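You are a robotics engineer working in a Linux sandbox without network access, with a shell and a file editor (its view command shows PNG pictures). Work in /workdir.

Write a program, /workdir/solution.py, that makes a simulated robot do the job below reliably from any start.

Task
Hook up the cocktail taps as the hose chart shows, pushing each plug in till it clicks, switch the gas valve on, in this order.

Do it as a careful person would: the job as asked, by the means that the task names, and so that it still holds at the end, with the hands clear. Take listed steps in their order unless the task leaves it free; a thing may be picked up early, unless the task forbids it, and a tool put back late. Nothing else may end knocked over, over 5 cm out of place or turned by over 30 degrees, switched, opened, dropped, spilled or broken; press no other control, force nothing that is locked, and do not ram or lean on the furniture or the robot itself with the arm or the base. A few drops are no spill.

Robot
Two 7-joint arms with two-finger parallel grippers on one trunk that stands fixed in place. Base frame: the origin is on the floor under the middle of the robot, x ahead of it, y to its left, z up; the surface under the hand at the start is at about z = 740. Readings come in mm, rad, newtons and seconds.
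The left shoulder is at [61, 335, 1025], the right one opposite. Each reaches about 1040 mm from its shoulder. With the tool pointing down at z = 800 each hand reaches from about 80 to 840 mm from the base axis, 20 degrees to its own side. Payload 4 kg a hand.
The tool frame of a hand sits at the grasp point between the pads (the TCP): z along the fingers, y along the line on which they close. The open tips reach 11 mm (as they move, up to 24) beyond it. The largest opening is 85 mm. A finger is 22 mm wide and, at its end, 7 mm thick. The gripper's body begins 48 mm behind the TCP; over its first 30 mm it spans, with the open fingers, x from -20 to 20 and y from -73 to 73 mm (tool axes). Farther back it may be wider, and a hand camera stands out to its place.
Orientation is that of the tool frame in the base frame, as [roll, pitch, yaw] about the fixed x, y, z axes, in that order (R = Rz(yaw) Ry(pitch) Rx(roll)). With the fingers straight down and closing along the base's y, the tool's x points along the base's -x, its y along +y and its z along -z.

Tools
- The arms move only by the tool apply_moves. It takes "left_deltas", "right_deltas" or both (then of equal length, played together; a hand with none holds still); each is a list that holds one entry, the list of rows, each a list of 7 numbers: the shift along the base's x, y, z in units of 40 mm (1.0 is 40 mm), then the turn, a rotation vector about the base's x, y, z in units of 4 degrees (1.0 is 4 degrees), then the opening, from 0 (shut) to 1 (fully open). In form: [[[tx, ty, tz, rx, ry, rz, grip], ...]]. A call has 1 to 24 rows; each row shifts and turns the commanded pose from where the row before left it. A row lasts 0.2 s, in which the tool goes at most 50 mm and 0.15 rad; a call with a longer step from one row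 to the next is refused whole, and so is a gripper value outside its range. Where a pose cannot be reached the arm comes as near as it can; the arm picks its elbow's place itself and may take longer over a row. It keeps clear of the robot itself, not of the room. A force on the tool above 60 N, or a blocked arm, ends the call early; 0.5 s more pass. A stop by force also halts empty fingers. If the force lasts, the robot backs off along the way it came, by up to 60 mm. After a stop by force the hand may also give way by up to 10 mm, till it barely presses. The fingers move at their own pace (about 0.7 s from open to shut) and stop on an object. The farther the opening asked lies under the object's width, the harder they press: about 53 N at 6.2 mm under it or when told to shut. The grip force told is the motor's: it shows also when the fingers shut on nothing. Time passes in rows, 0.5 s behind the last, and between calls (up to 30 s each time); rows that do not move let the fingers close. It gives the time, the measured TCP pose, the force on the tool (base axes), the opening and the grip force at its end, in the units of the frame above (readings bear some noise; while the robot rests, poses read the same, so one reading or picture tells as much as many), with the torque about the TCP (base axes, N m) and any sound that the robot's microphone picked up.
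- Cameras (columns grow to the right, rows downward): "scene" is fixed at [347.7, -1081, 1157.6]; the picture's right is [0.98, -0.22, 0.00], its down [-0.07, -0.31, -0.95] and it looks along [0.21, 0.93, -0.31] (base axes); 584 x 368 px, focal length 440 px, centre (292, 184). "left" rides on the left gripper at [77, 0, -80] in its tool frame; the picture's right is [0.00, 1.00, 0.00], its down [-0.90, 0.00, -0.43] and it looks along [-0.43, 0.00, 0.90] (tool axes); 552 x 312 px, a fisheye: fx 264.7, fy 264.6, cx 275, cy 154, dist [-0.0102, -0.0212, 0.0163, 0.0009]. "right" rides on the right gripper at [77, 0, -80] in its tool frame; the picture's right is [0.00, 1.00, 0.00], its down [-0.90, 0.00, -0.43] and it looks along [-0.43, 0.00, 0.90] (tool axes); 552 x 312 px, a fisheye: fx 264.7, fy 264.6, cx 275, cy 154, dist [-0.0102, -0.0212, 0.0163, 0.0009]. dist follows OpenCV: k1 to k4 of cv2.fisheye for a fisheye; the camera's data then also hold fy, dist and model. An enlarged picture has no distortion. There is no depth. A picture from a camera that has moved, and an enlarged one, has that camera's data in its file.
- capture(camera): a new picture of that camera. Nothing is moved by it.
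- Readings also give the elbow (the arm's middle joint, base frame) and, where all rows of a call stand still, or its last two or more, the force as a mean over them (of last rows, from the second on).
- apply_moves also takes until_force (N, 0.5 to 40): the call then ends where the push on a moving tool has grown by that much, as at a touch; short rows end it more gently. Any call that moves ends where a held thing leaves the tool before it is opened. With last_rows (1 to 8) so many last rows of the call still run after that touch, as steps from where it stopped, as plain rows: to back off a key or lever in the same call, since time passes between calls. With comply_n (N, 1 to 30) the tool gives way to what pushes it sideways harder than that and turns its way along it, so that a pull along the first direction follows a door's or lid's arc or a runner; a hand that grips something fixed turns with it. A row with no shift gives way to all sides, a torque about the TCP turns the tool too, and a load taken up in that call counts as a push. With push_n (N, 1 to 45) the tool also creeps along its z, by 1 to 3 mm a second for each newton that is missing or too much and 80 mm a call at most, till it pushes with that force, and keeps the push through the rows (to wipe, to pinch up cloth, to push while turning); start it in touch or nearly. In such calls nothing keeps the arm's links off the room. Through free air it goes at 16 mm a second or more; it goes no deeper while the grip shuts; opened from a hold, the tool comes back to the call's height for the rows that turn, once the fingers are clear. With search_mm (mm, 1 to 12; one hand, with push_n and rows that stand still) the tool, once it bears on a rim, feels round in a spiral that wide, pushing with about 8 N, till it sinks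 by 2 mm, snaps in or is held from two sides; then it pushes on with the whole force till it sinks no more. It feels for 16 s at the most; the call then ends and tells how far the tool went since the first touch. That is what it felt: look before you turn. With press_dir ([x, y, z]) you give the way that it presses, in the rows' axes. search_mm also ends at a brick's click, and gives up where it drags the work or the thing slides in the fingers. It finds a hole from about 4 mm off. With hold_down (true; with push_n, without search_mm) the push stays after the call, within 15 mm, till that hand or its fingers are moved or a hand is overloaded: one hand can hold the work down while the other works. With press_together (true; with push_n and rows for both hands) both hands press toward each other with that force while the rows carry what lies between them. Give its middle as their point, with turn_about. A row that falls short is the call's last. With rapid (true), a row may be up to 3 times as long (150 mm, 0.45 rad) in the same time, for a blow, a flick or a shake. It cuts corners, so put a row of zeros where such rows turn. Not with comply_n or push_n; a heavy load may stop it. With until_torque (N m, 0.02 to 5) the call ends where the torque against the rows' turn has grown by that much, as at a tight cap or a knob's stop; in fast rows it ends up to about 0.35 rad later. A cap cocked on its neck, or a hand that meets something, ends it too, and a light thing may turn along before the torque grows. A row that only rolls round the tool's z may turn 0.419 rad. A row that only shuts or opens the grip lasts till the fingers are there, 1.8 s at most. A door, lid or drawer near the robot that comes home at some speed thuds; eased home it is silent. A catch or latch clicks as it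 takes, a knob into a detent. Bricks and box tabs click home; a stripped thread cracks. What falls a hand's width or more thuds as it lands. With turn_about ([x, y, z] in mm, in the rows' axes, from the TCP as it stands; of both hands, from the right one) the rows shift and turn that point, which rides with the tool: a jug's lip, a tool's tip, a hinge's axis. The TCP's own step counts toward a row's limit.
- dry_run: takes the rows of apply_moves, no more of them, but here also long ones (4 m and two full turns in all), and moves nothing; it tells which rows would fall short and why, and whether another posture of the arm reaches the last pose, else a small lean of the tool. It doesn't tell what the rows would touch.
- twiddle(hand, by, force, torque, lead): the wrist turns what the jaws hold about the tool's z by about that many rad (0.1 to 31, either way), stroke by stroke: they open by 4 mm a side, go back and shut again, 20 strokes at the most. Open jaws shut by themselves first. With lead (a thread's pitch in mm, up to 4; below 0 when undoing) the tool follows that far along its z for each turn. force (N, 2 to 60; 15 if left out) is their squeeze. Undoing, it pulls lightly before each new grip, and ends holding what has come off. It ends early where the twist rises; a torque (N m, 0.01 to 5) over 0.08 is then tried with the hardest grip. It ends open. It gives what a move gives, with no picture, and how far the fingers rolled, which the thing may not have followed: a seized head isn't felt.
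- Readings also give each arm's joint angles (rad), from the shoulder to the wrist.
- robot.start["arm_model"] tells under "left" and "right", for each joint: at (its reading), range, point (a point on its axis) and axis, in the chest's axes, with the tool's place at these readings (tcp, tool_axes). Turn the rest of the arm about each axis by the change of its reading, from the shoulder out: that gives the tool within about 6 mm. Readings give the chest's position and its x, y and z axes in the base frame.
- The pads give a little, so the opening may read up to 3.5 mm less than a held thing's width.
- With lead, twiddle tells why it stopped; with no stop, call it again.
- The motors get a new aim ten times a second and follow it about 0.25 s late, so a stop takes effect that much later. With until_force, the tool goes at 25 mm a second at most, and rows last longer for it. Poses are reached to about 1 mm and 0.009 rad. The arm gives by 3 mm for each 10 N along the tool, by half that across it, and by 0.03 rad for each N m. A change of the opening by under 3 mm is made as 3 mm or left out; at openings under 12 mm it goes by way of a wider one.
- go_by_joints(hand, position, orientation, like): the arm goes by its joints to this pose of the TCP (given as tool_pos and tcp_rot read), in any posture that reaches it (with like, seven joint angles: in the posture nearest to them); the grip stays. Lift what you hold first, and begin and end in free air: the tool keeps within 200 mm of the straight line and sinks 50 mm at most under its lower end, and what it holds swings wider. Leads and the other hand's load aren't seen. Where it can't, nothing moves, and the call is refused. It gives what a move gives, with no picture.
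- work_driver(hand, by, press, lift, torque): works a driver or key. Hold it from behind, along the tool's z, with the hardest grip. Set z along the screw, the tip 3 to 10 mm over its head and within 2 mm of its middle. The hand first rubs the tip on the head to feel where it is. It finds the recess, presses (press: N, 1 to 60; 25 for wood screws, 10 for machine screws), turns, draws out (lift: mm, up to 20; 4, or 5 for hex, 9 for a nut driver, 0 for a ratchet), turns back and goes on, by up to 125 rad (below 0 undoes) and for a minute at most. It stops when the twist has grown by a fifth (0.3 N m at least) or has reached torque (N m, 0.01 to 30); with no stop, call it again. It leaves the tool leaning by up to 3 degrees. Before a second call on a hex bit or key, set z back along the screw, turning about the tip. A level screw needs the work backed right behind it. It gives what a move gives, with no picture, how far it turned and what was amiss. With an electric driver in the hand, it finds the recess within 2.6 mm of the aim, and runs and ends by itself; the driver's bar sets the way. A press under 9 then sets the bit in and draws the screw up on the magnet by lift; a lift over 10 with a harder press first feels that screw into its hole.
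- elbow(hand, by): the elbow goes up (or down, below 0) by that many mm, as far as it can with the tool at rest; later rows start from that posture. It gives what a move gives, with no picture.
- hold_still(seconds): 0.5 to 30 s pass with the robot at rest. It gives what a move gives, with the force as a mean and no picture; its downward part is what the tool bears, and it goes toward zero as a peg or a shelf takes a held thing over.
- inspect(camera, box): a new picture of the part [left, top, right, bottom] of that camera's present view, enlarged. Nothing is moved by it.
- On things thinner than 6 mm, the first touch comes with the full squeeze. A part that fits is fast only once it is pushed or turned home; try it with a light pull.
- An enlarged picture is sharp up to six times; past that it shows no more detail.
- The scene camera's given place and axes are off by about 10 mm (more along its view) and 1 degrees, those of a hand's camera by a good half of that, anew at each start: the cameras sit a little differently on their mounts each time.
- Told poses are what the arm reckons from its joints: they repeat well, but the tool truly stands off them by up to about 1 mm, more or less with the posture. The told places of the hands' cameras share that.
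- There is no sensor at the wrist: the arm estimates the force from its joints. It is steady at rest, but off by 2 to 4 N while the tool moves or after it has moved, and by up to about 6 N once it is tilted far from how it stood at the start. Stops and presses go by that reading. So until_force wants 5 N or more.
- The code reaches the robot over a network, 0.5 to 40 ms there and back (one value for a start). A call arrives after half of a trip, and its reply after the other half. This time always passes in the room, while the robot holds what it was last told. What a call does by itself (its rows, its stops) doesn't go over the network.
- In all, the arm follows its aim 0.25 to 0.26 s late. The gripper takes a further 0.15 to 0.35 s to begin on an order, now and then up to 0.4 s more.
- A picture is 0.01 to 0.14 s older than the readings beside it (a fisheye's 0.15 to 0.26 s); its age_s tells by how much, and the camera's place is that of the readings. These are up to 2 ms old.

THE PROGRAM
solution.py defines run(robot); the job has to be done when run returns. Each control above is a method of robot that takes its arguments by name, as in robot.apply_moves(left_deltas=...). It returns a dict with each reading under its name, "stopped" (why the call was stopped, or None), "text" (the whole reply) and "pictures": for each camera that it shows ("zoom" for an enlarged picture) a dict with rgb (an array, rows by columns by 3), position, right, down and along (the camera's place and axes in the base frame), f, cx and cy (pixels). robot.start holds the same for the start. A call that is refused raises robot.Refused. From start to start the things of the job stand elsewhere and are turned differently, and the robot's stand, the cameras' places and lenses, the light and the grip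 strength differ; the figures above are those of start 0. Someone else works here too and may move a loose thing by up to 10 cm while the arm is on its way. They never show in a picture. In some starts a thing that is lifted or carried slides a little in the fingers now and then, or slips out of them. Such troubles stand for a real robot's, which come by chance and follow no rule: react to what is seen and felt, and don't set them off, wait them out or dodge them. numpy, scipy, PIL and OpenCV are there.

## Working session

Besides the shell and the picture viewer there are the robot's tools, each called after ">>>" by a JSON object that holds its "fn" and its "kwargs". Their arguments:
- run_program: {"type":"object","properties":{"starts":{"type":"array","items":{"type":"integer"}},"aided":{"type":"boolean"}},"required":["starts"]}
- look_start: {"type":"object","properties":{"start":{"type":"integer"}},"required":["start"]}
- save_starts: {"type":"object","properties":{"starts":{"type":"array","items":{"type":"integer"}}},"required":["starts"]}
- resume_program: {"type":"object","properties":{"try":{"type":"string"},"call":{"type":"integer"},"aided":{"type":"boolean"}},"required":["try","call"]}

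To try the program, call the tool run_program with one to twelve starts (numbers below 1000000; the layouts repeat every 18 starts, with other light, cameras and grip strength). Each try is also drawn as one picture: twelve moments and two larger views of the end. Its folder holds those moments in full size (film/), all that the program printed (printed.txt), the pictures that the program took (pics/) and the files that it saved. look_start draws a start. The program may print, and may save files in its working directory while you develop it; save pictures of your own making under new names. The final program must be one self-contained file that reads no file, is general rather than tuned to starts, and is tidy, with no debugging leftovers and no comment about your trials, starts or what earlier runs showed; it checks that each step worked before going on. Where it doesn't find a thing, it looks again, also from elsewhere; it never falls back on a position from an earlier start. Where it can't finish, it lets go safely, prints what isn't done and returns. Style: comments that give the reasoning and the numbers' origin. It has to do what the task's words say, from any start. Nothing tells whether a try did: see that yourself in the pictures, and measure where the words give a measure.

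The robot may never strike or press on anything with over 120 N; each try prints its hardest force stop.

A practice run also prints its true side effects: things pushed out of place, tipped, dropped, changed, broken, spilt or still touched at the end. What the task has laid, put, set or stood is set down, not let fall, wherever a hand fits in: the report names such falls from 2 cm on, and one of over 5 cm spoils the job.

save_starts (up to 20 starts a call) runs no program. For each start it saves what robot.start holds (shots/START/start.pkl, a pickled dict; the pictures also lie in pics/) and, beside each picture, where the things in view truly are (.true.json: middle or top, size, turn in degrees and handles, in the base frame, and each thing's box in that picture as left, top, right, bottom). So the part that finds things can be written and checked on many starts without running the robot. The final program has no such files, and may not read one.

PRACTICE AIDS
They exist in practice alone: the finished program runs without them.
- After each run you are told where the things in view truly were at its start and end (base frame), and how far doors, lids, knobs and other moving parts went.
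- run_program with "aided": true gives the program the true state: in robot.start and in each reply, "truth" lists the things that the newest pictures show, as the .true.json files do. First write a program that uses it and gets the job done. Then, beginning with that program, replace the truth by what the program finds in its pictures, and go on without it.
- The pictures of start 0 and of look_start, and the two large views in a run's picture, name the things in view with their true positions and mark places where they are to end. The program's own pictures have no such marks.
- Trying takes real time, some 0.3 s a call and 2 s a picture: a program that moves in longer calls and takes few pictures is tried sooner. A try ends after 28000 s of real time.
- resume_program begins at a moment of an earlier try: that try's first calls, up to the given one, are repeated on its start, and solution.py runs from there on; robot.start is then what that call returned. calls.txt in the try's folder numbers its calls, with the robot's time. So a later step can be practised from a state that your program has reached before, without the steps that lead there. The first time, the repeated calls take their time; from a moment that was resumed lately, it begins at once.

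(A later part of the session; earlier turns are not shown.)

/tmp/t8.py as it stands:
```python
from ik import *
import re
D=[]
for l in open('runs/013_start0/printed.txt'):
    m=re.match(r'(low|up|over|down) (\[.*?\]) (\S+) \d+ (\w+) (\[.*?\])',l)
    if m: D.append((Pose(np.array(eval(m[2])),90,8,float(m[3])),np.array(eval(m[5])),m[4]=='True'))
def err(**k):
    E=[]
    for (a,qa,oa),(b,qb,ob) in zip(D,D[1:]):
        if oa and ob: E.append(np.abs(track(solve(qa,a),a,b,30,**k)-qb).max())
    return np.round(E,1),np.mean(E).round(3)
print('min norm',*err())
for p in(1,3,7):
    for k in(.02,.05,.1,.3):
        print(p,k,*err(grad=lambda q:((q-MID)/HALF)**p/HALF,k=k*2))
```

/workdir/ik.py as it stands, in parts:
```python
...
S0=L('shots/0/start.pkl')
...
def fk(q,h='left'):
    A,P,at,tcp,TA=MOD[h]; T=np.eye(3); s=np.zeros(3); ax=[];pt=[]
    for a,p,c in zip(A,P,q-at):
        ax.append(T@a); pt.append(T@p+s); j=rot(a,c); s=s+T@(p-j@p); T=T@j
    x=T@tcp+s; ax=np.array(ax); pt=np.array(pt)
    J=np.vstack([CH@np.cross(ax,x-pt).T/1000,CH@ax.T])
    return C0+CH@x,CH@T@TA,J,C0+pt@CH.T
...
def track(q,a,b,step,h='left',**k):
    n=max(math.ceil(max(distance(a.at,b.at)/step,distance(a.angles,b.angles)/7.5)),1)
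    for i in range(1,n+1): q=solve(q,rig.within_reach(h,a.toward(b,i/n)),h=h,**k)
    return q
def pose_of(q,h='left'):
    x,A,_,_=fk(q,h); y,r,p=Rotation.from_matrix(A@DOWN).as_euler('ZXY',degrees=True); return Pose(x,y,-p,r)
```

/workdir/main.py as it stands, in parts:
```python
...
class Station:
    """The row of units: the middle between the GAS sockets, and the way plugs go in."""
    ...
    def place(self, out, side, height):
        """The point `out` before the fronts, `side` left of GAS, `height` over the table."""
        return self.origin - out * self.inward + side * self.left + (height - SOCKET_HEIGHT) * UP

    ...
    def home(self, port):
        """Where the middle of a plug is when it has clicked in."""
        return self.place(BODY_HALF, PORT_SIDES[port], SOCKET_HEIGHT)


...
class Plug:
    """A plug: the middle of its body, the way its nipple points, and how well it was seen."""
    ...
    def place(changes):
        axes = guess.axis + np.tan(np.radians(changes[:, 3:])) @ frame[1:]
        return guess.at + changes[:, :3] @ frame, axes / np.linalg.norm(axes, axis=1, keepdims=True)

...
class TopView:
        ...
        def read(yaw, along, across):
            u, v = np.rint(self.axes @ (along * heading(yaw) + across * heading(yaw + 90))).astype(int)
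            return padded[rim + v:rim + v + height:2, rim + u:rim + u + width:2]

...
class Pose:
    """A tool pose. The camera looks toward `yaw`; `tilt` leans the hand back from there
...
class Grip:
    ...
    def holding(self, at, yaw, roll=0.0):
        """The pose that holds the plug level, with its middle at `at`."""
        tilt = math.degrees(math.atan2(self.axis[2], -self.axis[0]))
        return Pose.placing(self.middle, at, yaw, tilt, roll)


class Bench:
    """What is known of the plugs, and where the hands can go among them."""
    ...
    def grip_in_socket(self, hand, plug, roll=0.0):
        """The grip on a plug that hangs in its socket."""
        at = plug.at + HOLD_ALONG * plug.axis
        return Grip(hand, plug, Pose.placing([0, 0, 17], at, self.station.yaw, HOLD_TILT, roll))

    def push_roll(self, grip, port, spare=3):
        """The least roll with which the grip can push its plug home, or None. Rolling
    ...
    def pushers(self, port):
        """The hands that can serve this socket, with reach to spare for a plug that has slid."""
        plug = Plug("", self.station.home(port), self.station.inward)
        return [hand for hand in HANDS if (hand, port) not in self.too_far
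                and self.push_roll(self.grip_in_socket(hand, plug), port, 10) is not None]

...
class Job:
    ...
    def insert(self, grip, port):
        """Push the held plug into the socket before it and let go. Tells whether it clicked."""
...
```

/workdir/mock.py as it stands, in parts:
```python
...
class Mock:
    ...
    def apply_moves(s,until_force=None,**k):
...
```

```bash
cd /workdir && cat solution_dev.py; ls t*.py; cat t8.py | head -40; python3 lg.py 016_start14 540 600 f | cut -c1-220
```

```text
import sys; sys.path.insert(0,'/workdir')
import dev
def run(robot): dev.run(robot)
t1.py
t2.py
t3.py
t4.py
t5.py
t6.py
t7.py
t8.py
theld.py
tl.py
import sys, time
sys.path.insert(0,'/workdir')
from main import *
import dev
def run(robot):
    D=dev.hook(robot); rig=Rig(robot)
    import pickle; pickle.dump(robot.start['truth'],open('truth0.pkl','wb'))
    st=find_station(rig.start_views())
    ok=[rig.turn_wrist_over(h) for h in ('right','left')]
    print(ok,rig.reading['time_s'],rig.at('left'),rig.at('right'))
    mid=st.place(135,-310,520); h='left' if mid[1]>0 else 'right'
    rig.move({h:[Pose(mid,st.yaw,52)]},rest=1)
    D['tag']='chart'; v=rig.capture(h); p=chart_blocks(v,st); links=read_chart(rig.zoom(h,p[::20,::20]),st) if p is not None else None
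    print(links==[(0, 2, 'red'), (1, 4, 'red'), (3, 6, 'white'), (5, 9, 'white'), (7, 8, 'white')],rig.reading[h+'_joint angles'])
    D['tag']='calib'
    for out,sides,ht,tilt in ((130,(-60,-450),200,25),(70,(-170,-560),190,15),(130,(-230,-620),200,25)):
        rig.move({h:[Pose(st.place(out,s,ht),st.yaw,tilt)] for h,s in zip(HANDS,sides)},rest=3)
        for h in HANDS:
            rig.zoom(h,rig.at(h)+np.array([[11,55,11],[11,-55,11],[11,60,-20],[11,-60,-20],[60,0,40]])@rig.axes(h).T)
    D['tag']='survey'
    rig.move({h:[Pose(st.place(223,s,370),st.yaw)] for h,s in zip(HANDS,(-80,-620))},rest=2)
    for h,s in zip(HANDS,(-80,-620)):
        for a,b in ((s+340,s-20),(s+20,s-340)):
            rig.zoom(h,[st.place(o,y,8) for o in (10,360) for y in (a,b)])
    D['tag']='hover'
    P=dev.true_plugs(robot.start['truth'])
    for k in (0,2,3):
        pair={h:P[2*k+i] for i,h in enumerate(HANDS)}
        for h,p in pair.items(): rig.opening[h]=34
        paths={h:[Pose.placing(np.array([0,0,18+45]),p['c'],p['yaw'],10)] for h,p in pair.items()}
        paths={h:p for h,p in paths.items() if st.local(pair[h]['c'])[0]>70 and rig.reaches({h:p})}
        if not paths: continue
        paths={h:[p[0].shifted(60*UP),p[0]] for h,p in paths.items()}
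        rig.move(paths,rest=3)
        for h in paths: rig.zoom(h,grid(pair[h]['c'],[1,0,0],[0,1,0],45,45,45))
        rig.move({h:p[:1] for h,p in paths.items()})
542 c226 span 558.2 [-0.9 3.5 0.1]
542 c227 one_hose True
553 c229 bring R (8 190.0) True lF[-0.8 2.2 -0.6] rF[-1.1 1. -0.3]
554 c231 sight_held v47 mid [-2.2 0.5 18.4] tilt 6.4 gap 15.1 sock [-0. -0.2 0. ]
557 c234 ! r7 (R hand): TOUCH R F[0.3, -0.1, 0.7] g14.8
563 c237 ! r8 (R hand): the arm was blocked R F[-2.7, 0.8, 2.2] g14.8
563 c237 joints [ 0.6 0.7 -0.6 1.3 -2.7 -1.4 -2.8] [-0.7 0.9 -0.9 1.6 -2.3 -1. -0.4] (199.9,-254.5,208.0) (21.1,-650.6,74.7)
566 c237 push_home False (18.9,-650.5,56.3)
568 c240 sight_held v48 mid [-1.4 0.5 18.6] tilt 2.3 gap 14.8 sock [-0. -0.5 0. ]
571 c243 ! r6 (R hand): TOUCH R F[3.0, 0.0, 0.5] g14.8
577 c246 ! r8 (R hand): the arm was blocked R F[-3.3, 1.1, 1.1] g14.8
577 c246 joints [ 0.6 0.7 -0.6 1.3 -2.7 -1.4 -2.8] [-0.7 1. -0.9 1.5 -2.3 -1.1 -0.4] (200.0,-254.5,208.1) (18.6,-650.7,74.7)
580 c246 push_home False (18.2,-650.5,56.1)
583 c249 sight_held v49 mid [-0.8 0.5 18.8] tilt -1.3 gap 14.8 sock [-0. -0.2 -0.5]
583 c249 insert 8 False
592 c253 put_down <w 129,-650 y-70>
```

```bash
cd /workdir && grep -n "blocked\|TOUCH.*\|snap\|push_home" runs/016_start14/log.txt | grep -A0 "" | awk -F: '$1>140' | grep -B2 "push_home" | cut -c1-150 | sed 's/  */ /g' | head -75; ls runs | tail -12; ls runs/016_start14 | grep -v "^v" ; cat sh.py
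```

```text
149: 557 c234 ! r7 (right hand): TOUCH right F[0.3, -0.1, 0.7] g14.8
150: 563 c237 ! r8 (right hand): the arm was blocked right F[-2.7, 0.8, 2.2] g14.8
152: 566 c237 push_home -> False (18.9,-650.5,56.3)
154: 571 c243 ! r6 (right hand): TOUCH right F[3.0, 0.0, 0.5] g14.8
155: 577 c246 ! r8 (right hand): the arm was blocked right F[-3.3, 1.1, 1.1] g14.8
157: 580 c246 push_home -> False (18.2,-650.5,56.1)
--
172: 680 c282 ! r8 (right hand): TOUCH right F[-1.1, 0.7, 0.1] g14.8
173: 686 c285 ! r8 (right hand): the arm was blocked right F[-4.0, 0.1, 0.0] g14.8
175: 689 c285 push_home -> False (19.0,-650.5,56.4)
177: 695 c291 ! r8 (right hand): TOUCH right F[-0.4, 0.9, 0.0] g14.8
178: 701 c294 ! r8 (right hand): the arm was blocked (hand on something outside) right F[-2.6, 0.0, 1.7] g14.8
180: 704 c294 push_home -> False (18.8,-650.3,55.6)
--
195: 804 c330 ! r7 (right hand): TOUCH right F[-1.7, 0.6, 1.8] g14.8
196: 810 c333 ! r8 (right hand): the arm was blocked right F[-1.9, 0.6, 0.0] g14.8
198: 812 c333 push_home -> False (17.4,-650.5,56.6)
200: 818 c339 ! r6 (right hand): TOUCH right F[4.2, -0.9, -1.7] g14.8
201: 824 c342 ! r8 (right hand): the arm was blocked right F[-2.9, -0.1, 1.2] g14.8
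203: 827 c342 push_home -> False (19.0,-650.3,56.0)
--
226: 960 c395 ! r5 (right hand): TOUCH right F[3.4, 1.1, -2.0] g16.0
227: 966 c398 ! r8 (right hand): the arm was blocked right F[-2.0, 1.3, 0.0] g16.0
229: 969 c398 push_home -> False (19.8,-650.4,56.9)
231: 974 c404 ! r6 (right hand): TOUCH right F[1.2, 0.3, -0.2] g16.0
232: 980 c407 ! r8 (right hand): the arm was blocked (hand on something outside) right F[-3.2, -1.1, 3.3] g16.0
234: 983 c407 push_home -> False (18.2,-650.5,56.0)
--
250: 1081 c443 ! r6 (right hand): TOUCH right F[2.9, -0.8, -2.4] g15.6
251: 1087 c446 ! r8 (right hand): the arm was blocked right F[-1.6, 1.2, -0.5] g15.6
253: 1090 c446 push_home -> False (18.6,-650.6,55.7)
255: 1095 c452 ! r6 (right hand): TOUCH right F[3.6, 0.5, -1.3] g15.6
256: 1101 c455 ! r8 (right hand): the arm was blocked right F[-1.0, 1.1, 0.1] g15.6
258: 1104 c455 push_home -> False (18.8,-650.3,56.0)
--
273: 1203 c491 ! r5 (right hand): TOUCH right F[3.9, -0.6, 0.1] g15.6
274: 1206 c493 ! heard: snap right F[-32.8, 3.0, 3.2] g15.6
275: 1209 c493 push_home -> True (15.9,-650.2,56.4)
280: 1223 c502 ! r9 (left hand): TOUCH left F[-1.6, 1.8, -0.2] g15.1
281: 1228 c504 ! heard: snap left F[-33.9, 5.8, 2.3] g15.1
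282: 1230 c504 push_home -> True (14.2,-539.6,54.3)
--
311: 1364 c561 ! r7 (right hand): TOUCH right F[-1.5, -0.7, 1.3] g16.0
312: 1370 c564 ! heard: snap right F[-41.7, 1.0, 2.0] g15.6
313: 1372 c564 push_home -> True (13.2,-480.0,55.0)
318: 1386 c573 ! r8 (left hand): TOUCH left F[-1.6, 0.6, 0.7] g15.1
319: 1388 c574 ! heard: snap left F[-23.7, 2.8, 2.9] g15.1
320: 1390 c574 push_home -> True (14.5,-199.7,54.9)
--
348: 1512 c630 ! r8 (right hand): TOUCH right F[-0.7, 2.5, -0.6] g15.1
349: 1514 c631 ! heard: snap right F[-25.1, 0.1, 2.2] g14.8
350: 1516 c631 push_home -> True (15.8,-310.5,55.6)
355: 1532 c640 ! r8 (left hand): TOUCH left F[-0.7, 0.4, -0.5] g15.1
356: 1534 c641 ! heard: snap left F[-23.5, 2.1, 1.9] g15.1
357: 1536 c641 push_home -> True (15.6,-29.5,55.7)
--
420: 1790 c749 ! r8 (right hand): TOUCH right F[-2.0, 1.0, -0.6] g14.8
421: 1794 c751 ! heard: snap right F[-35.0, -2.2, 0.6] g14.8
422: 1796 c751 push_home -> True (15.3,-140.4,55.6)
427: 1812 c760 ! r7 (left hand): TOUCH left F[1.0, 1.9, -0.9] g14.8
428: 1814 c761 ! heard: snap left F[-23.1, 3.5, 1.4] g14.8
429: 1816 c761 push_home -> True (16.0,30.4,55.4)
011_start9
012_start0
012_start14
012_start16
012_start2
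013_start0
014_start0
015_start0
016_start13
016_start14
016_start16
016_start7
calls.txt
film
film.png
log.txt
pics
printed.txt
solution.py
state.pkl
from tl import *
import sys,re
ims=[]
for spec in sys.argv[1:]:
    run,n=spec.split(':'); f=glob.glob(f'runs/{run}/v{int(n):03d}_*')[0]; v=V(f); im=v.rgb
    if 'sightheld' in f:
        P=[p for p in true_plugs(v.truth) if distance(p['c'],v.tcp)<40]
        for p in P:
            c=(p['c']-v.tcp)@v.tool_axes
            e=min((np.array(e) for t in v.truth if 'hose' in t['name'] for e in t['corners'][:2]),key=lambda e:distance(e,p['c']))
            a=unit(p['c']-e); print(spec,'true mid',((p['c']-2.5*a-v.tcp)@v.tool_axes).round(1),'pitch %.1f'%np.degrees(np.arcsin(a[2])),'tip',(p['c']+28.5*a).round(1))
    ims.append(cv2.resize(im,None,fx=390/im.shape[1],fy=390/im.shape[1],interpolation=cv2.INTER_AREA))
tile(ims,3)
```

```bash
cd /workdir && grep -n "def push_home" -A18 src012/i_job.py; for r in runs/01[0-2]_start*; do echo $r $(grep -c "push_home -> True" $r/log.txt) $(grep -c "push_home -> False" $r/log.txt); done; grep -h -B4 "push_home -> False" runs/012_start*/log.txt | grep "TOUCH\|push_home\|block" | sed 's/  */ /g' | cut -c1-120 | head -24; cat runs/015_start0/solution.py | head -50
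```

```text
382:    def push_home(self, hand):
383-        """From 2 mm before the socket, push ever harder till the latch clicks; tells whether
384-        it has. If the tip stays on the rim, the hand first feels round for the hole."""
385-        rig, inward = self.rig, self.station.inward
386-        start, clicks = rig.at(hand), rig.clicks
387-        for force in (12, 25, 40):
388-            rig.shift(hand, 45 * inward, step=3, until_force=force)
389-            if rig.clicks == clicks and (rig.at(hand) - start) @ inward < 5:
390-                rig.play({hand: [[0.0] * 6] * 4}, push_n=15, search_mm=5, press_dir=inward.tolist())
391-            if rig.clicks > clicks or (rig.at(hand) - start) @ inward < 5:
392-                break
393-        return rig.clicks > clicks
394-
395-    def insert(self, grip, port, roll):
396-        """Push the held plug into the socket before it and let go. Tells whether it clicked."""
397-        rig, station, hand = self.rig, self.station, grip.hand
398-
399-        def aimed(socket, gap):
400-            return grip.holding(socket - (gap + TIP) * station.inward, station.yaw, roll)
runs/010_start0 9 2
runs/010_start3 2 0
runs/010_start5 4 1
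runs/010_start9 8 10
runs/011_start9
runs/012_start0 10 4
runs/012_start14 8 0
runs/012_start16 8 3
runs/012_start2 10 1
 238 c114 ! r8 (left hand): TOUCH left F[1.6, -1.5, 0.3] g14.9
 240 c115 ! r8 (left hand): TOUCH left F[0.8, -1.5, -0.8] g14.9
 245 c116 push_home -> False (18.3,-541.0,53.9)
 392 c184 ! r4 (left hand): TOUCH left F[-1.3, 1.1, 0.0] g14.9
 411 c185 push_home -> False (30.5,-203.6,59.9)
 415 c190 ! r5 (left hand): TOUCH left F[-1.3, 1.8, 0.5] g14.9
 434 c191 push_home -> False (30.5,-203.3,59.4)
 438 c196 ! r5 (left hand): TOUCH left F[-1.3, 0.6, -1.2] g14.9
 457 c197 push_home -> False (30.5,-202.9,60.1)
 497 c288 ! r5 (right hand): TOUCH right F[0.7, -1.0, 1.2] g15.7
 516 c289 push_home -> False (29.3,-478.3,61.2)
 520 c294 ! r5 (right hand): TOUCH right F[-1.5, -0.7, 1.2] g14.5
 539 c295 push_home -> False (29.1,-483.0,61.0)
 543 c300 ! r5 (right hand): TOUCH right F[-1.2, 1.6, 2.3] g14.5
 562 c301 push_home -> False (29.0,-482.9,60.7)
 731 c366 ! r12 (right hand): TOUCH right F[0.7, 0.2, 1.0] g14.9
 741 c368 push_home -> False (20.2,-141.1,55.4)
import sys; sys.path.insert(0,'/workdir')
import numpy as np
def run(robot):
    def txt(r): return ' '.join(l for l in r['text'].split('\n') if l and not l.startswith(('left_','right_','chest','time_s','stops so far','left joints')))[:200]
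    def show(n,r): print(n,r['time_s'],r['left_tool_pos'],r['left_ft_force'],r['left_torque'],np.round(r['left_tcp_rot'],3).tolist(),txt(r))
    for f in(15,25,35,45):
        try:
            r=robot.apply_moves(left_deltas=[[[0]*7]*8],push_n=f,press_dir=[1,0,0],comply_n=3); show(f,r)
        except robot.Refused as e: print(e); break
        if 'snap' in r['text'] or r['stopped']: break
    show('rest',robot.hold_still(seconds=1))
    show('open',robot.apply_moves(left_deltas=[[[0]*6+[.33]]]))grep: runs/011_start9/log.txt: No such file or directory
grep: runs/011_start9/log.txt: No such file or directory
```

```bash
cd /workdir && head -3 runs/015_start0/calls.txt; tail -8 runs/015_start0/calls.txt; cat runs/015_start0/printed.txt | cut -c1-200 | head; cat runs/014_start0/printed.txt | cut -c1-200 | head -14; cat > solution.py <<'E'
import sys; sys.path.insert(0,'/workdir')
import numpy as np
H='left' if open('/workdir/probe.txt').read().strip()=='left' else 'right'
def run(robot):
    def txt(r): return ' '.join(l for l in r['text'].split('\n') if l and not l.startswith(('left_','right_','chest','time_s','stops so far','left joints','right joints')))[:100]
    def show(n,r): print(n,r['time_s'],r[H+'_tool_pos'],r[H+'_ft_force'],r[H+'_torque'],np.round(r[H+'_tcp_rot'],3).tolist(),txt(r))
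    r=robot.start; show('s',r); tot=np.zeros(3); f0=np.array(r[H+'_ft_force'])
    for k in range(16):
        F=np.array(r[H+'_ft_force'])-f0; d=np.array([3,.2*F[1],.2*F[2]]); tot+=d
        r=robot.apply_moves(**{H+'_deltas':[[[*(d/40),0,0,0,0]]]}); show(k,r)
        if 'snap' in r['text'] or r['stopped'] or r[H+'_ft_force'][0]<-48: break
    print(tot)
    show('open',robot.apply_moves(**{H+'_deltas':[[[0]*6+[.33]]]}))
E
echo left > probe.txt
```

```text
1 4.8 s go_by_joints
2 9.6 s go_by_joints
3 14.5 s go_by_joints
111 236.1 s apply_moves
112 236.1 s inspect
113 237.7 s apply_moves
114 239.8 s apply_moves
115 241.9 s apply_moves
116 244.0 s apply_moves
117 245.5 s hold_still
118 247.1 s apply_moves
15 241.9 [591.1, -338.1, 808.4] [-14.2, 2.4, 1.0] [0.08, 0.17, -0.12] [-2.412, 0.096, -3.065] 
25 244.0 [596.8, -338.3, 809.2] [-23.0, 1.1, 1.1] [0.13, 0.07, -0.09] [-2.43, 0.077, -3.079] heard: snap
rest 245.5 [596.8, -338.3, 809.2] [-23.1, 1.1, 1.2] [0.13, 0.08, -0.1] [-2.43, 0.077, -3.079] 
open 247.1 [596.7, -338.4, 809.2] [-1.0, -1.9, 0.3] [0.09, -0.1, -0.05] [-2.43, 0.077, -3.077] 
[590.4, -338.0, 808.6] [1.6, -1.5, 0.3] [0.459, 1.421, -1.134, 0.801, -2.201, -0.654, -1.117]
2 [590.3, -338.0, 808.4] [-2.7, 1.9, 0.4] [0.02, 0.09, -0.02] [-2.408, 0.103, -3.055] 
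4 [590.4, -337.9, 808.4] [-5.6, 3.3, 1.8] [0.01, 0.06, 0.02] [-2.409, 0.101, -3.056] 
6 [590.4, -338.0, 808.5] [-8.9, 5.8, 2.7] [0.05, 0.08, 0.08] [-2.41, 0.1, -3.056] 
8 [590.5, -337.9, 808.5] [-9.8, 5.5, 2.8] [0.03, 0.09, 0.02] [-2.41, 0.099, -3.058] 
10 [590.8, -338.1, 808.5] [-12.3, 7.6, 3.3] [0.06, 0.11, 0.06] [-2.412, 0.098, -3.06] 
12 [591.6, -338.3, 808.3] [-14.8, 8.5, 3.6] [0.04, 0.19, 0.03] [-2.414, 0.094, -3.063] 
14 [592.0, -338.5, 808.2] [-16.5, 9.9, 3.6] [0.04, 0.19, 0.03] [-2.416, 0.094, -3.063] 
16 [592.1, -338.5, 808.3] [-18.3, 10.5, 3.8] [0.11, 0.23, 0.06] [-2.415, 0.091, -3.065] 
18 [592.3, -338.6, 808.3] [-21.1, 13.5, 5.2] [0.14, 0.28, 0.06] [-2.417, 0.089, -3.068] 
20 [592.4, -338.7, 808.2] [-23.7, 14.7, 5.9] [0.17, 0.31, 0.03] [-2.419, 0.087, -3.07] 
22 [592.6, -338.8, 808.2] [-25.1, 16.0, 6.3] [0.15, 0.35, 0.02] [-2.419, 0.085, -3.072] 
24 [592.8, -339.0, 808.1] [-26.4, 16.6, 7.6] [0.14, 0.35, 0.0] [-2.422, 0.082, -3.075] 
26 [593.0, -339.0, 808.0] [-27.5, 15.9, 8.1] [0.1, 0.39, -0.01] [-2.424, 0.079, -3.078] 
```

>>> {"fn": "resume_program", "kwargs": {"try": "012_start0", "call": 114}}

```text
start 0: the program ran to its end; ended at 247 s after 9 calls; force stops 0; side effects: none; picture: runs/017_start0/film.png
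truly, at the start (base frame, mm): red hose middle [481.0, -24.0, 744.0]; red plug middle [451.0, 252.0, 748.0], turned 5.0 degrees; red plug middle [510.0, -300.0, 748.0], turned 6.0 degrees; red hose middle [425.0, -66.0, 744.0]; red plug middle [390.0, 209.0, 748.0], turned 5.0 degrees; red plug middle [497.0, -333.0, 748.0], turned -159.0 degrees; white hose middle [531.0, -102.0, 744.0]; white plug middle [476.0, 170.0, 748.0], turned 11.0 degrees; white plug middle [585.0, -374.0, 748.0], turned 3.0 degrees; white hose middle [434.0, -263.0, 745.0]; white plug middle [447.0, 13.0, 748.0], turned -11.0 degrees; white plug middle [455.0, -539.0, 748.0], turned -171.0 degrees; white hose middle [361.0, -153.0, 744.0]; white plug middle [358.0, 125.0, 748.0], turned 0.0 degrees; white plug middle [364.0, -430.0, 748.0], turned -16.0 degrees; gas valve middle [656.0, 190.0, 876.0], turned to 0.0 degrees (shut 0.0, open 90.0)
truly, at the end (base frame, mm): red hose middle [481.0, -24.0, 744.0]; red plug middle [451.0, 252.0, 748.0], turned 6.0 degrees; red plug middle [510.0, -300.0, 748.0], turned 6.0 degrees; red hose middle [428.0, -65.0, 744.0]; red plug middle [390.0, 209.0, 748.0], turned 5.0 degrees; red plug middle [497.0, -333.0, 748.0], turned -159.0 degrees; white hose middle [531.0, -102.0, 744.0]; white plug middle [476.0, 170.0, 748.0], turned 11.0 degrees; white plug middle [585.0, -374.0, 748.0], turned 3.0 degrees; white hose middle [464.0, -403.0, 772.0]; white plug middle [607.0, -349.0, 795.0], turned -91.0 degrees; white plug middle [608.0, -460.0, 795.0], turned -93.0 degrees; white hose middle [490.0, -352.0, 768.0]; white plug middle [608.0, -180.0, 795.0], turned -89.0 degrees; white plug middle [608.0, -520.0, 795.0], turned 97.0 degrees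; gas valve middle [656.0, 190.0, 876.0], turned to 0.0 degrees (shut 0.0, open 90.0)
truly, parts that move: gas valve turns from 0 (shut) to 90 (open) degrees: 0 at the start, 0 to 0 on the way, 0 at the end
s 239.8 [590.4, -338.0, 808.6] [1.6, -1.5, 0.3] [-0.01, 0.35, -0.06] [-2.409, 0.096, -3.053] stopped in row 8 (left hand): the force on the tool changed by as much as was asked; the commanded p
0 240.5 [590.4, -337.9, 808.4] [-3.1, 1.2, 0.1] [0.05, 0.09, 0.0] [-2.408, 0.101, -3.056] 
1 241.2 [590.4, -337.8, 808.4] [-6.3, 2.5, 1.8] [0.04, 0.07, 0.02] [-2.408, 0.101, -3.058] 
2 242.0 [590.5, -337.8, 808.6] [-10.0, 3.8, 1.8] [0.07, 0.19, 0.04] [-2.41, 0.098, -3.061] 
3 242.7 [590.8, -337.6, 808.7] [-13.1, 4.4, 2.2] [0.08, 0.19, 0.04] [-2.41, 0.094, -3.067] 
4 243.4 [591.4, -337.7, 808.9] [-15.6, 4.5, 1.8] [-0.04, 0.16, 0.0] [-2.41, 0.092, -3.068] 
5 244.2 [591.8, -337.6, 808.9] [-16.8, 2.9, 2.2] [0.08, 0.34, -0.04] [-2.41, 0.091, -3.073] 
6 245.0 [592.7, -337.2, 808.9] [-20.5, 4.9, 2.8] [0.06, 0.27, -0.13] [-2.412, 0.088, -3.077] 
7 245.7 [596.6, -337.5, 808.8] [-17.6, 1.7, 2.3] [-0.01, 0.16, -0.15] [-2.409, 0.089, -3.077] heard: snap
[24.    6.94  2.12]
open 247.2 [596.5, -337.6, 808.9] [-0.1, -0.6, 0.9] [-0.02, 0.02, -0.09] [-2.409, 0.089, -3.075]
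```

```bash
cd /workdir && echo right > probe.txt
```

```text
(no output)
```

>>> {"fn": "resume_program", "kwargs": {"try": "016_start14", "call": 234}}

```text
start 14: the program ran to its end; ended at 569 s after 14 calls; force stops 0; side effects: dr plug4a is still touched; picture: runs/018_start14/film.png
truly, at the start (base frame, mm): red hose middle [439.0, -95.0, 744.0]; red plug middle [374.0, 175.0, 748.0], turned 13.0 degrees; red plug middle [503.0, -365.0, 748.0], turned 12.0 degrees; red hose middle [397.0, -249.0, 746.0]; red plug middle [296.0, 3.0, 754.0], turned 34.0 degrees; red plug middle [428.0, -522.0, 748.0], turned -178.0 degrees; white hose middle [467.0, -15.0, 744.0]; white plug middle [415.0, 258.0, 748.0], turned 11.0 degrees; white plug middle [519.0, -287.0, 748.0], turned -8.0 degrees; white hose middle [358.0, -188.0, 744.0]; white plug middle [353.0, 90.0, 748.0], turned 1.0 degrees; white plug middle [361.0, -465.0, 748.0], turned -169.0 degrees; white hose middle [304.0, -85.0, 744.0]; white plug middle [312.0, 192.0, 748.0], turned -2.0 degrees; white plug middle [296.0, -363.0, 748.0], turned -19.0 degrees; gas valve middle [606.0, 190.0, 876.0], turned to 0.0 degrees (shut 0.0, open 90.0)
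truly, at the end (base frame, mm): red hose middle [440.0, -95.0, 744.0]; red plug middle [374.0, 175.0, 748.0], turned 14.0 degrees; red plug middle [503.0, -365.0, 748.0], turned 13.0 degrees; red hose middle [351.0, -246.0, 748.0]; red plug middle [263.0, 17.0, 747.0], turned -156.0 degrees; red plug middle [404.0, -519.0, 747.0], turned 5.0 degrees; white hose middle [467.0, -15.0, 744.0]; white plug middle [415.0, 258.0, 748.0], turned 11.0 degrees; white plug middle [519.0, -287.0, 748.0], turned -169.0 degrees; white hose middle [440.0, -351.0, 768.0]; white plug middle [557.0, -180.0, 795.0], turned -90.0 degrees; white plug middle [558.0, -520.0, 795.0], turned -108.0 degrees; white hose middle [397.0, -298.0, 837.0]; white plug middle [369.0, -56.0, 931.0], turned 176.0 degrees; white plug middle [553.0, -460.0, 795.0], turned 88.0 degrees; gas valve middle [606.0, 190.0, 876.0], turned to 0.0 degrees (shut 0.0, open 90.0)
truly, parts that move: gas valve turns from 0 (shut) to 90 (open) degrees: 0 at the start, 0 to 0 on the way, 0 at the end
s 558.7 [544.8, -459.5, 813.6] [0.3, -0.1, 0.7] [-0.05, -0.03, -0.09] [-3.141, 0.105, -3.138] stopped in row 7 (right hand): the force on the tool changed by as much as was asked; the commanded 
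0 559.4 [544.7, -459.7, 813.5] [-5.3, 2.4, 2.2] [-0.08, -0.03, 0.0] [3.136, 0.108, -3.136] 
1 560.1 [544.8, -459.6, 813.7] [-9.0, 1.3, 2.1] [-0.08, 0.07, -0.02] [3.136, 0.101, -3.138] 
2 560.8 [545.1, -459.7, 813.9] [-15.1, 2.1, 3.5] [-0.17, 0.09, -0.02] [3.138, 0.096, -3.138] 
3 561.5 [545.8, -459.8, 814.1] [-20.6, 2.0, 4.8] [-0.13, 0.16, -0.03] [3.138, 0.091, -3.138] 
4 562.2 [546.0, -459.7, 814.2] [-23.8, 1.6, 4.1] [-0.14, 0.2, -0.05] [3.138, 0.086, -3.138] 
5 562.9 [546.5, -459.7, 814.3] [-29.5, 1.9, 6.7] [-0.15, 0.17, -0.03] [3.138, 0.08, -3.138] 
6 563.6 [546.7, -459.7, 814.5] [-32.8, 3.1, 4.3] [-0.17, 0.11, -0.03] [3.138, 0.073, -3.138] 
7 564.3 [546.9, -459.7, 814.5] [-33.4, 3.3, 5.4] [-0.13, 0.04, -0.05] [3.142, 0.067, -3.14] 
8 565.0 [546.8, -459.8, 814.5] [-33.7, 4.4, 4.4] [-0.17, 0.07, -0.02] [-3.142, 0.058, -3.138] 
9 565.7 [547.1, -459.7, 814.5] [-32.8, 4.1, 3.1] [-0.13, 0.17, 0.0] [-3.138, 0.049, -3.136] 
10 566.4 [547.3, -459.7, 814.6] [-33.2, 4.2, 3.4] [-0.08, 0.18, 0.03] [-3.135, 0.04, -3.136] 
11 567.1 [547.6, -459.6, 814.6] [-33.2, 4.3, 1.7] [-0.11, 0.18, 0.05] [-3.133, 0.031, -3.136] 
12 568.3 [547.9, -459.5, 814.5] [-1.6, 1.1, 1.0] [-0.14, -0.13, -0.07] [-3.129, 0.023, -3.135] stopped in row 1 (right hand): the arm was blocked; the commanded pose is now the measured one
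[39.    7.18  7.46]
open 569.5 [548.3, -459.7, 813.7] [-0.1, 1.2, 0.5] [-0.18, -0.06, -0.05] [-3.129, 0.023, -3.135]
```

```bash
cd /workdir && cat > x12.py <<'E'
from ik import *
def tau(q,h,F):
    x,A,J,pt=fk(np.array(q),h); r=A[:,2]*.0184; return (J.T@np.r_[F,np.cross(r,F)]).round(1)
print(tau([-0.7,0.9,-0.9,1.6,-2.3,-1.0,-0.4],'right',np.array([33.3,-4,-4.])))
print(tau([0.459,1.421,-1.134,0.801,-2.201,-0.654,-1.117],'left',np.array([27.5,-16,-8.])))
print(S0['arm_model']['left'].keys())
E
./py x12.py; grep -h "heard: snap" runs/016_start*/log.txt | sed 's/.*snap //; s/ g.*//' | tr '\n' ' '; echo; for r in runs/01[02]_start*; do echo $r $(grep -B3 "push_home -> True" $r/log.txt | grep -v "sight\|^--" | awk '/push_home/{printf "%d ",n; n=0; next} /TOUCH|snap/{n++}'); done; grep -h "snap" runs/012_start0/log.txt | head -3 | cut -c1-200
```

```text
[  1.4  -4.2  -3.  -14.8   5.    9.1   0. ]
[-10.1  -1.1   4.1 -12.6   3.9   5.6   0. ]
dict_keys(['at', 'range', 'point', 'axis', 'slides', 'tcp', 'tool_axes'])
right F[-23.2, 0.0, 0.9] left F[-24.9, 5.1, 0.9] right F[-32.6, 0.9, 0.8] r8 (left hand): the arm was blocked left F[-1.0, 0.6, -0.3] right F[-34.1, -0.5, 0.1] left F[-23.9, 4.1, 0.7] right F[-24.8, -3.3, 3.1] left F[-36.0, -2.2, 0.9] right F[-33.3, -2.3, 0.3] left F[-26.1, 1.7, 1.9] right F[-24.8, 2.0, 3.7] r8 (left hand): the arm was blocked left F[-4.6, 1.6, -0.6] right F[-32.8, 3.0, 3.2] left F[-33.9, 5.8, 2.3] right F[-41.7, 1.0, 2.0] left F[-23.7, 2.8, 2.9] right F[-25.1, 0.1, 2.2] left F[-23.5, 2.1, 1.9] right F[-35.0, -2.2, 0.6] left F[-23.1, 3.5, 1.4] right F[-24.1, -0.5, 2.4] r8 (left hand): the arm was blocked left F[-2.5, 0.5, 1.3] right F[-24.1, -0.1, 3.6] r8 (left hand): the arm was blocked (hand on something outside) left F[-0.6, -0.6, 0.6] right F[-23.5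, -1.5, 5.6] left F[-24.8, 2.8, 5.1] right F[-22.7, -1.6, 3.4] left F[-34.9, 0.5, 3.5] right F[-23.8, -4.0, -0.2] left F[-25.0, 0.1, 4.5] right F[-34.0, -0.4, 2.1] r9 (left hand): TOUCH left F[1.0, -1.0, -0.6] right F[-36.3, -0.5, 3.6] left F[-23.1, 0.2, 0.4] right F[-34.6, -1.1, 1.2] left F[-33.6, -0.9, -1.6] right F[-33.6, -1.4, 1.4] left F[-24.1, -0.8, 2.4] right F[-33.5, -2.3, -0.2] left F[-25.9, -1.1, 3.6] 
runs/010_start0 1 1 1 1 1 1 1 1 1
runs/010_start3 1 1
runs/010_start5 1 1 1 1
runs/010_start9 1 1 1 1 1 1 1 1
runs/012_start0 2 2 2 2 2 2 3 2 2 2
runs/012_start14 2 2 2 3 2 2 2 2
runs/012_start16 2 2 2 3 2 2 2 3
runs/012_start2 2 2 2 2 2 3 2 2 3 2
  113 c53  ! heard: snap r8 (right hand): TOUCH right F[-3.7, 1.1, 3.4] g15.6
  130 c62  ! heard: snap r11 (left hand): TOUCH left F[-0.9, 0.9, 0.5] g15.1
  222 c106  ! heard: snap r7 (right hand): TOUCH right F[-1.9, -0.6, 1.1] g15.1
```

```bash
cd /workdir && cat > solution.py <<'E'
import sys; sys.path.insert(0,'/workdir')
import numpy as np
from scipy.spatial.transform import Rotation as Ro
H='left' if open('/workdir/probe.txt').read().strip()=='left' else 'right'
def run(robot):
    def txt(r): return ' '.join(l for l in r['text'].split('\n') if l and not l.startswith(('left_','right_','chest','time_s','stops so far','left joints','right joints')))[:100]
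    def show(n,r): print(n,r[H+'_tool_pos'],r[H+'_ft_force'],r[H+'_torque'],np.round(r[H+'_tcp_rot'],3).tolist(),txt(r)[:40])
    r=robot.start; tot=np.zeros(6); f0=np.array(r[H+'_ft_force']); R0=Ro.from_euler('xyz',r[H+'_tcp_rot'])
    for k in range(12):
        F=np.array(r[H+'_ft_force'])-f0; d=np.array([4,.2*F[1],.2*F[2]]); w=(R0*Ro.from_euler('xyz',r[H+'_tcp_rot']).inv()).as_rotvec(degrees=True); tot+=np.r_[d,w]
        r=robot.apply_moves(**{H+'_deltas':[[[*(d/40),*(w/4),0]]]}); show(k,r)
        if 'snap' in r['text'] or r['stopped'] or r[H+'_ft_force'][0]<-48: break
    print(tot.round(1))
    show('open',robot.apply_moves(**{H+'_deltas':[[[0]*6+[.33]]]}))
E
```

```text
(no output)
```

>>> {"fn": "resume_program", "kwargs": {"try": "016_start14", "call": 234}}

```text
start 14: the program ran to its end; ended at 564 s after 6 calls; force stops 0; side effects: dr plug4a is still touched; picture: runs/019_start14/film.png
truly, at the start (base frame, mm): red hose middle [439.0, -95.0, 744.0]; red plug middle [374.0, 175.0, 748.0], turned 13.0 degrees; red plug middle [503.0, -365.0, 748.0], turned 12.0 degrees; red hose middle [397.0, -249.0, 746.0]; red plug middle [296.0, 3.0, 754.0], turned 34.0 degrees; red plug middle [428.0, -522.0, 748.0], turned -178.0 degrees; white hose middle [467.0, -15.0, 744.0]; white plug middle [415.0, 258.0, 748.0], turned 11.0 degrees; white plug middle [519.0, -287.0, 748.0], turned -8.0 degrees; white hose middle [358.0, -188.0, 744.0]; white plug middle [353.0, 90.0, 748.0], turned 1.0 degrees; white plug middle [361.0, -465.0, 748.0], turned -169.0 degrees; white hose middle [304.0, -85.0, 744.0]; white plug middle [312.0, 192.0, 748.0], turned -2.0 degrees; white plug middle [296.0, -363.0, 748.0], turned -19.0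 degrees; gas valve middle [606.0, 190.0, 876.0], turned to 0.0 degrees (shut 0.0, open 90.0)
truly, at the end (base frame, mm): red hose middle [440.0, -95.0, 744.0]; red plug middle [374.0, 175.0, 748.0], turned 14.0 degrees; red plug middle [503.0, -365.0, 748.0], turned 13.0 degrees; red hose middle [351.0, -246.0, 748.0]; red plug middle [263.0, 17.0, 747.0], turned -156.0 degrees; red plug middle [404.0, -519.0, 747.0], turned 5.0 degrees; white hose middle [467.0, -15.0, 744.0]; white plug middle [415.0, 258.0, 748.0], turned 11.0 degrees; white plug middle [519.0, -287.0, 748.0], turned -169.0 degrees; white hose middle [440.0, -351.0, 768.0]; white plug middle [557.0, -180.0, 795.0], turned -90.0 degrees; white plug middle [558.0, -520.0, 795.0], turned -108.0 degrees; white hose middle [400.0, -298.0, 837.0]; white plug middle [369.0, -56.0, 931.0], turned 176.0 degrees; white plug middle [558.0, -460.0, 795.0], turned 87.0 degrees; gas valve middle [606.0, 190.0, 876.0], turned to 0.0 degrees (shut 0.0, open 90.0)
truly, parts that move: gas valve turns from 0 (shut) to 90 (open) degrees: 0 at the start, 0 to 0 on the way, 0 at the end
0 [544.7, -459.7, 813.5] [-6.9, 1.3, 3.2] [0.01, 0.01, -0.01] [3.136, 0.108, -3.136] 
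1 [545.0, -459.6, 813.9] [-13.7, 1.4, 3.3] [-0.03, 0.04, -0.03] [-3.14, 0.096, -3.136] 
2 [545.7, -459.3, 814.0] [-21.0, 2.1, 5.1] [-0.13, 0.04, -0.06] [-3.138, 0.094, 3.14] 
3 [546.3, -459.8, 813.8] [-27.4, 1.5, 5.2] [-0.11, 0.03, -0.13] [3.141, 0.093, -3.134] 
4 [550.5, -459.6, 813.6] [-26.0, 1.5, 2.6] [-0.05, 0.07, -0.18] [3.142, 0.108, 3.14] heard: snap
[20.   1.3  2.8 -0.2 -1.7 -0.2]
open [551.0, -459.8, 812.7] [-0.7, 0.8, 1.1] [-0.09, 0.01, -0.16] [3.142, 0.11, 3.14]
```

```bash
cd /workdir && cat > solution.py <<'E'
import sys; sys.path.insert(0,'/workdir')
import numpy as np
from scipy.spatial.transform import Rotation as Ro
H='left' if open('/workdir/probe.txt').read().strip()=='left' else 'right'
def run(robot):
    def txt(r): return ' '.join(l for l in r['text'].split('\n') if l and not l.startswith(('left_','right_','chest','time_s','stops so far','left joints','right joints')))[:100]
    def show(n,r): print(n,r[H+'_tool_pos'],r[H+'_ft_force'],r[H+'_torque'],np.round(r[H+'_tcp_rot'],3).tolist(),txt(r)[:40])
    r=robot.start; tot=np.zeros(6); f0=np.array(r[H+'_ft_force']); t0=np.array(r[H+'_torque']); R0=Ro.from_euler('xyz',r[H+'_tcp_rot'])
    arm=R0.apply([-.02,0,.021])
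    for k in range(14):
        F=np.array(r[H+'_ft_force'])-f0; d=np.array([3,.2*F[1],.2*F[2]]); M=np.array(r[H+'_torque'])-t0-np.cross(arm,F)
        R0=Ro.from_rotvec(.02*M*[0,1,1])*R0
        w=(R0*Ro.from_euler('xyz',r[H+'_tcp_rot']).inv()).as_rotvec(degrees=True); tot+=np.r_[d,w]
        r=robot.apply_moves(**{H+'_deltas':[[[*(d/40),*(w/4),0]]]}); show(k,r)
        if 'snap' in r['text'] or r['stopped'] or r[H+'_ft_force'][0]<-48: break
    print(tot.round(1))
    show('open',robot.apply_moves(**{H+'_deltas':[[[0]*6+[.33]]]}))
E
```

```text
(no output)
```

>>> {"fn": "resume_program", "kwargs": {"try": "016_start14", "call": 234}}

```text
start 14: the program ran to its end; ended at 564 s after 7 calls; force stops 0; side effects: dr plug4a is still touched; picture: runs/020_start14/film.png
truly, at the start (base frame, mm): red hose middle [439.0, -95.0, 744.0]; red plug middle [374.0, 175.0, 748.0], turned 13.0 degrees; red plug middle [503.0, -365.0, 748.0], turned 12.0 degrees; red hose middle [397.0, -249.0, 746.0]; red plug middle [296.0, 3.0, 754.0], turned 34.0 degrees; red plug middle [428.0, -522.0, 748.0], turned -178.0 degrees; white hose middle [467.0, -15.0, 744.0]; white plug middle [415.0, 258.0, 748.0], turned 11.0 degrees; white plug middle [519.0, -287.0, 748.0], turned -8.0 degrees; white hose middle [358.0, -188.0, 744.0]; white plug middle [353.0, 90.0, 748.0], turned 1.0 degrees; white plug middle [361.0, -465.0, 748.0], turned -169.0 degrees; white hose middle [304.0, -85.0, 744.0]; white plug middle [312.0, 192.0, 748.0], turned -2.0 degrees; white plug middle [296.0, -363.0, 748.0], turned -19.0 degrees; gas valve middle [606.0, 190.0, 876.0], turned to 0.0 degrees (shut 0.0, open 90.0)
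truly, at the end (base frame, mm): red hose middle [440.0, -95.0, 744.0]; red plug middle [374.0, 175.0, 748.0], turned 14.0 degrees; red plug middle [503.0, -365.0, 748.0], turned 13.0 degrees; red hose middle [351.0, -246.0, 748.0]; red plug middle [263.0, 17.0, 747.0], turned -156.0 degrees; red plug middle [404.0, -519.0, 747.0], turned 5.0 degrees; white hose middle [467.0, -15.0, 744.0]; white plug middle [415.0, 258.0, 748.0], turned 11.0 degrees; white plug middle [519.0, -287.0, 748.0], turned -169.0 degrees; white hose middle [440.0, -351.0, 768.0]; white plug middle [557.0, -180.0, 795.0], turned -90.0 degrees; white plug middle [558.0, -520.0, 795.0], turned -108.0 degrees; white hose middle [400.0, -298.0, 837.0]; white plug middle [369.0, -56.0, 931.0], turned 176.0 degrees; white plug middle [558.0, -460.0, 795.0], turned 88.0 degrees; gas valve middle [606.0, 190.0, 876.0], turned to 0.0 degrees (shut 0.0, open 90.0)
truly, parts that move: gas valve turns from 0 (shut) to 90 (open) degrees: 0 at the start, 0 to 0 on the way, 0 at the end
0 [544.7, -459.7, 813.5] [-5.0, 2.2, 2.3] [-0.06, 0.02, 0.0] [3.136, 0.108, -3.136] 
1 [544.9, -459.6, 813.8] [-9.2, 1.2, 2.0] [-0.08, 0.05, -0.04] [-3.14, 0.101, -3.136] 
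2 [545.2, -459.3, 813.8] [-15.8, 1.9, 3.9] [-0.13, -0.04, -0.03] [-3.14, 0.098, 3.14] 
3 [545.6, -459.6, 813.7] [-20.3, 1.1, 4.5] [-0.1, 0.1, -0.08] [-3.14, 0.103, -3.134] 
4 [546.5, -459.7, 813.6] [-24.6, 1.8, 3.7] [0.01, 0.29, -0.03] [-3.14, 0.108, -3.134] 
5 [550.6, -459.6, 813.2] [-23.5, 0.8, 2.6] [-0.12, -0.09, -0.07] [-3.136, 0.117, -3.136] heard: snap
[18.   1.7  2.6 -0.1 -2.1 -0.1]
open [550.5, -459.7, 813.2] [-2.7, 0.9, 0.6] [-0.11, -0.36, -0.09] [-3.136, 0.119, -3.136]
```

```bash
cd /workdir && cat > x13.py <<'E'
from ik import *
G=dict(grad=lambda q:((q-MID)/HALF)**7/HALF,k=0.2,n=2)
WORK=np.array([-0.9,0.35,-1.0,1.6,-2.8,-1.35,-0.4]); LIM=np.array([39]*4+[9]*3)
def cap(q,h):
    x,A,J,pt=fk(q,h); F=np.array([1.,0,0]); return (LIM/np.abs(J.T@np.r_[F,np.cross(A[:,2]*.018,F)])).min()
for x0,vy in((520,190),(520,290),(570,340),(620,190),(620,340),(720,190),(670,290)):
    st=Station(np.array([x0,vy,795.]),0.); b=Bench(rig,st); row=[]
    for port in range(10):
        h='right' if port in(2,4,6,8,9) else 'left'
        if h not in b.pushers(port): row.append('--'); continue
        g=b.grip_in_socket(h,Plug('',st.home(port),st.inward)); q=WORK.copy(); p=pose_of(q,h)
        path=[Pose(st.place(200,120-vy,165),-90),Pose(st.place(200,120-vy,25),-90,8)] if h=='right' else [Pose(st.place(200,-80,165),90),Pose(st.place(200,PORT_SIDES[port]+250,190),90)]
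        for w in path+[g.holding(st.place(130,PORT_SIDES[port],190),path[0].yaw/2),g.holding(st.home(port),0,b.push_roll(g,port))]: q=track(q,p,w,22,h,**G); p=w
        row.append(f"{h[0]}{cap(q,h):.0f}")
    print(x0,vy,*row)
E
./py x13.py
```

```text
520 190 l39 l36 r32 l31 r39 l30 r48 l36 r31 r29
520 290 l46 l41 r30 l34 r34 l30 r43 l30 r38 r33
570 340 l40 l44 r31 l35 r32 l31 r38 l31 r43 r37
620 190 l38 l36 r33 l33 r36 l33 r42 l53 r31 r29
620 340 l37 l41 r34 l36 r33 l33 r37 l33 r40 r36
720 190 l38 l40 r39 l39 r40 l40 r35 -- r29 r28
670 290 l37 l41 r37 l36 r35 l35 r40 l43 r34 r32
```

```bash
cd /workdir && python3 lg.py 016_start16 335 720 | cut -c1-700; python3 lg.py 016_start16 780 1090 | cut -c1-420
```

```text
338 ! L hand OOR joint 1, 7 at its end | 344 hang False (197.3,-199.2,181.0) g15.1 [3.0,-0.7,1.8,1.8,-2.4,-1.4,-3.0] | 350 ! L hand OOR joint 1, 7 at its end | 352 ! heard: thud | 354 put_down <w 290,-168> | 354 poise L
368 survey v49 <r 71,-646 y-86> <r 149,-103 y105> <r 124,-648 y-85> <w 81,83> <w 316,-137 y114> <w 210,8 y95> <w 140,-656 y-84> <w 26,-458 y-87> <w 181,-538 y-87 s0.69> | 386 cl [L firm r0 c1] T 15.9 | 412 H | 427 lay_down v51 (195.0,-202.1,7.9) (194.8,345.7,99.4) [-0.8,0.5,-0.2,1.9,-2.8,-0.7,-1.1] | 430 wt v55 <w 184,-188 y-91> | 442 cl [R firm r0 c2] T 15.9
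491 hook_up (7 8 white)
494 survey v67 <r 71,-647 y-86> <r 148,-103 y103> <r 14,-112 y71> <r 123,-648 y-86> <w 81,83 y92> <w 335,-138 y116> <w 25,-458> | 514 cl [L firm r0 c1] False gap 30.7
520 survey v77 <r 71,-647 y-85> <r 13,-110 y68> <r 147,-103 y102> <r 123,-648 y-87> <w 81,84> <w 336,-138 y115> <w 25,-457> | 520 poise L | 540 lc v78 None <w 336,-138 y115>
545 survey v88 <r 72,-647 y-86> <r 148,-102 y103> <r 124,-649 y-89> <w 336,-135 y114> <w 81,83> <w 27,-459 y-87> | 567 cl [L a2 o23 firm r0 c9] False gap 26.1
572 survey v100 <r 72,-648 y-86> <r 148,-102 y103> <r 15,-110 y65 s0.60> <w 337,-140 y122> <w 82,83 y91> <w 26,-457 y-88> | 594 cl [L a-6 o23 firm r0 c7] False gap 26.1
599 survey v110 <r 72,-646 y-84> <r 14,-110 y70> <r 148,-102 y103> <r 123,-647 y-87> <w 338,-138 y111> <w 81,84 y91> <w 26,-457 y-84> | 599 poise L | 620 lc v111 None <w 338,-138 y111>
625 survey v120 <r 72,-647 y-84> <r 14,-111 y70> <r 148,-103 y103> <r 123,-648 y-87> <w 82,83> <w 338,-139 y110> <w 26,-459 y-87> | 636 lc v121 None <w 338,-139 y110>
641 survey v131 <r 71,-646 y-86> <r 148,-102 y103> <r 124,-648 y-88> <w 337,-135 y114> <w 82,84> <w 26,-458 y-89> | 659 cl [L firm r0 c1] T 15.9 | 686 H | 702 lay_down v133 (195.0,-202.1,7.9) (195.2,345.8,99.5) [-1.4,1.3,-1.7,1.9,-1.7,-1.7,-2.0] | 705 wt v136 <w 187,-187 y-87> | 717 cl [R firm r0 c2] T 15.7
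782 rake L <r 8,-102 y76> | 791 descend 3.1 (23.3,-145.6,27.5) | 796 clear_way True | 796 poise L
810 survey v159 <r 94,-100 y97> <r 148,-103 y102> <r 123,-647 y-87> <w 337,-138 y115> | 821 lc v160 None <w 337,-138 y115>
826 survey v169 <r 94,-101 y97> <r 49,-645 y-86> <r 148,-103 y102> <r 123,-648> <w 338,-135 y113> | 848 cl [L firm r0 c16] False gap 30.7
853 survey v180 <r 94,-100 y96> <r 50,-647 y-85> <r 148,-102 y102> <w 337,-141 y120> | 875 cl [L a-6 o23 firm r0 c22] False gap 26.1
880 survey v192 <r 94,-100 y98> <r 148,-103 y103> <r 123,-647 y-89 s0.64> <r 48,-646 y-89 s0.55> <w 338,-138 y111> | 880 poise L | 901 lc v193 None <w 338,-138 y111>
905 survey v203 <r 95,-100 y97> <r 148,-102 y103> <r 124,-647 y-87> <w 339,-138 y111> | 917 lc v204 None <w 339,-138 y111>
921 survey v213 <r 94,-101 y97> <r 49,-646 y-86> <r 148,-103 y102> <r 123,-648 y-91> <w 337,-135 y114> | 942 cl [L a2 o23 firm r0 c24] False gap 26.1
948 survey v224 <r 94,-100 y96> <r 49,-647 y-85> <r 148,-102 y103> <w 338,-140 y122> | 970 cl [L firm r0 c31] False gap 30.7
975 survey v235 <r 94,-100 y97> <r 148,-103 y106> <r 123,-647 y-87> <w 337,-138 y114> | 975 poise L | 1005 cl [L a30 o18 tow r5 c31] False gap 20.9
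1010 survey v247 <r 94,-99 y97> <r 148,-102 y106> <r 123,-648 y-85 s0.65> <w 337,-138 y115> | 1010 poise L | 1039 cl [L a-30 o20 tow r0 c33] T 4.9 | 1047 put_down <w 289,-126 y90 s0.51> | 1056 cl [L firm r0 c1] T 15.9 | 1087 H
```

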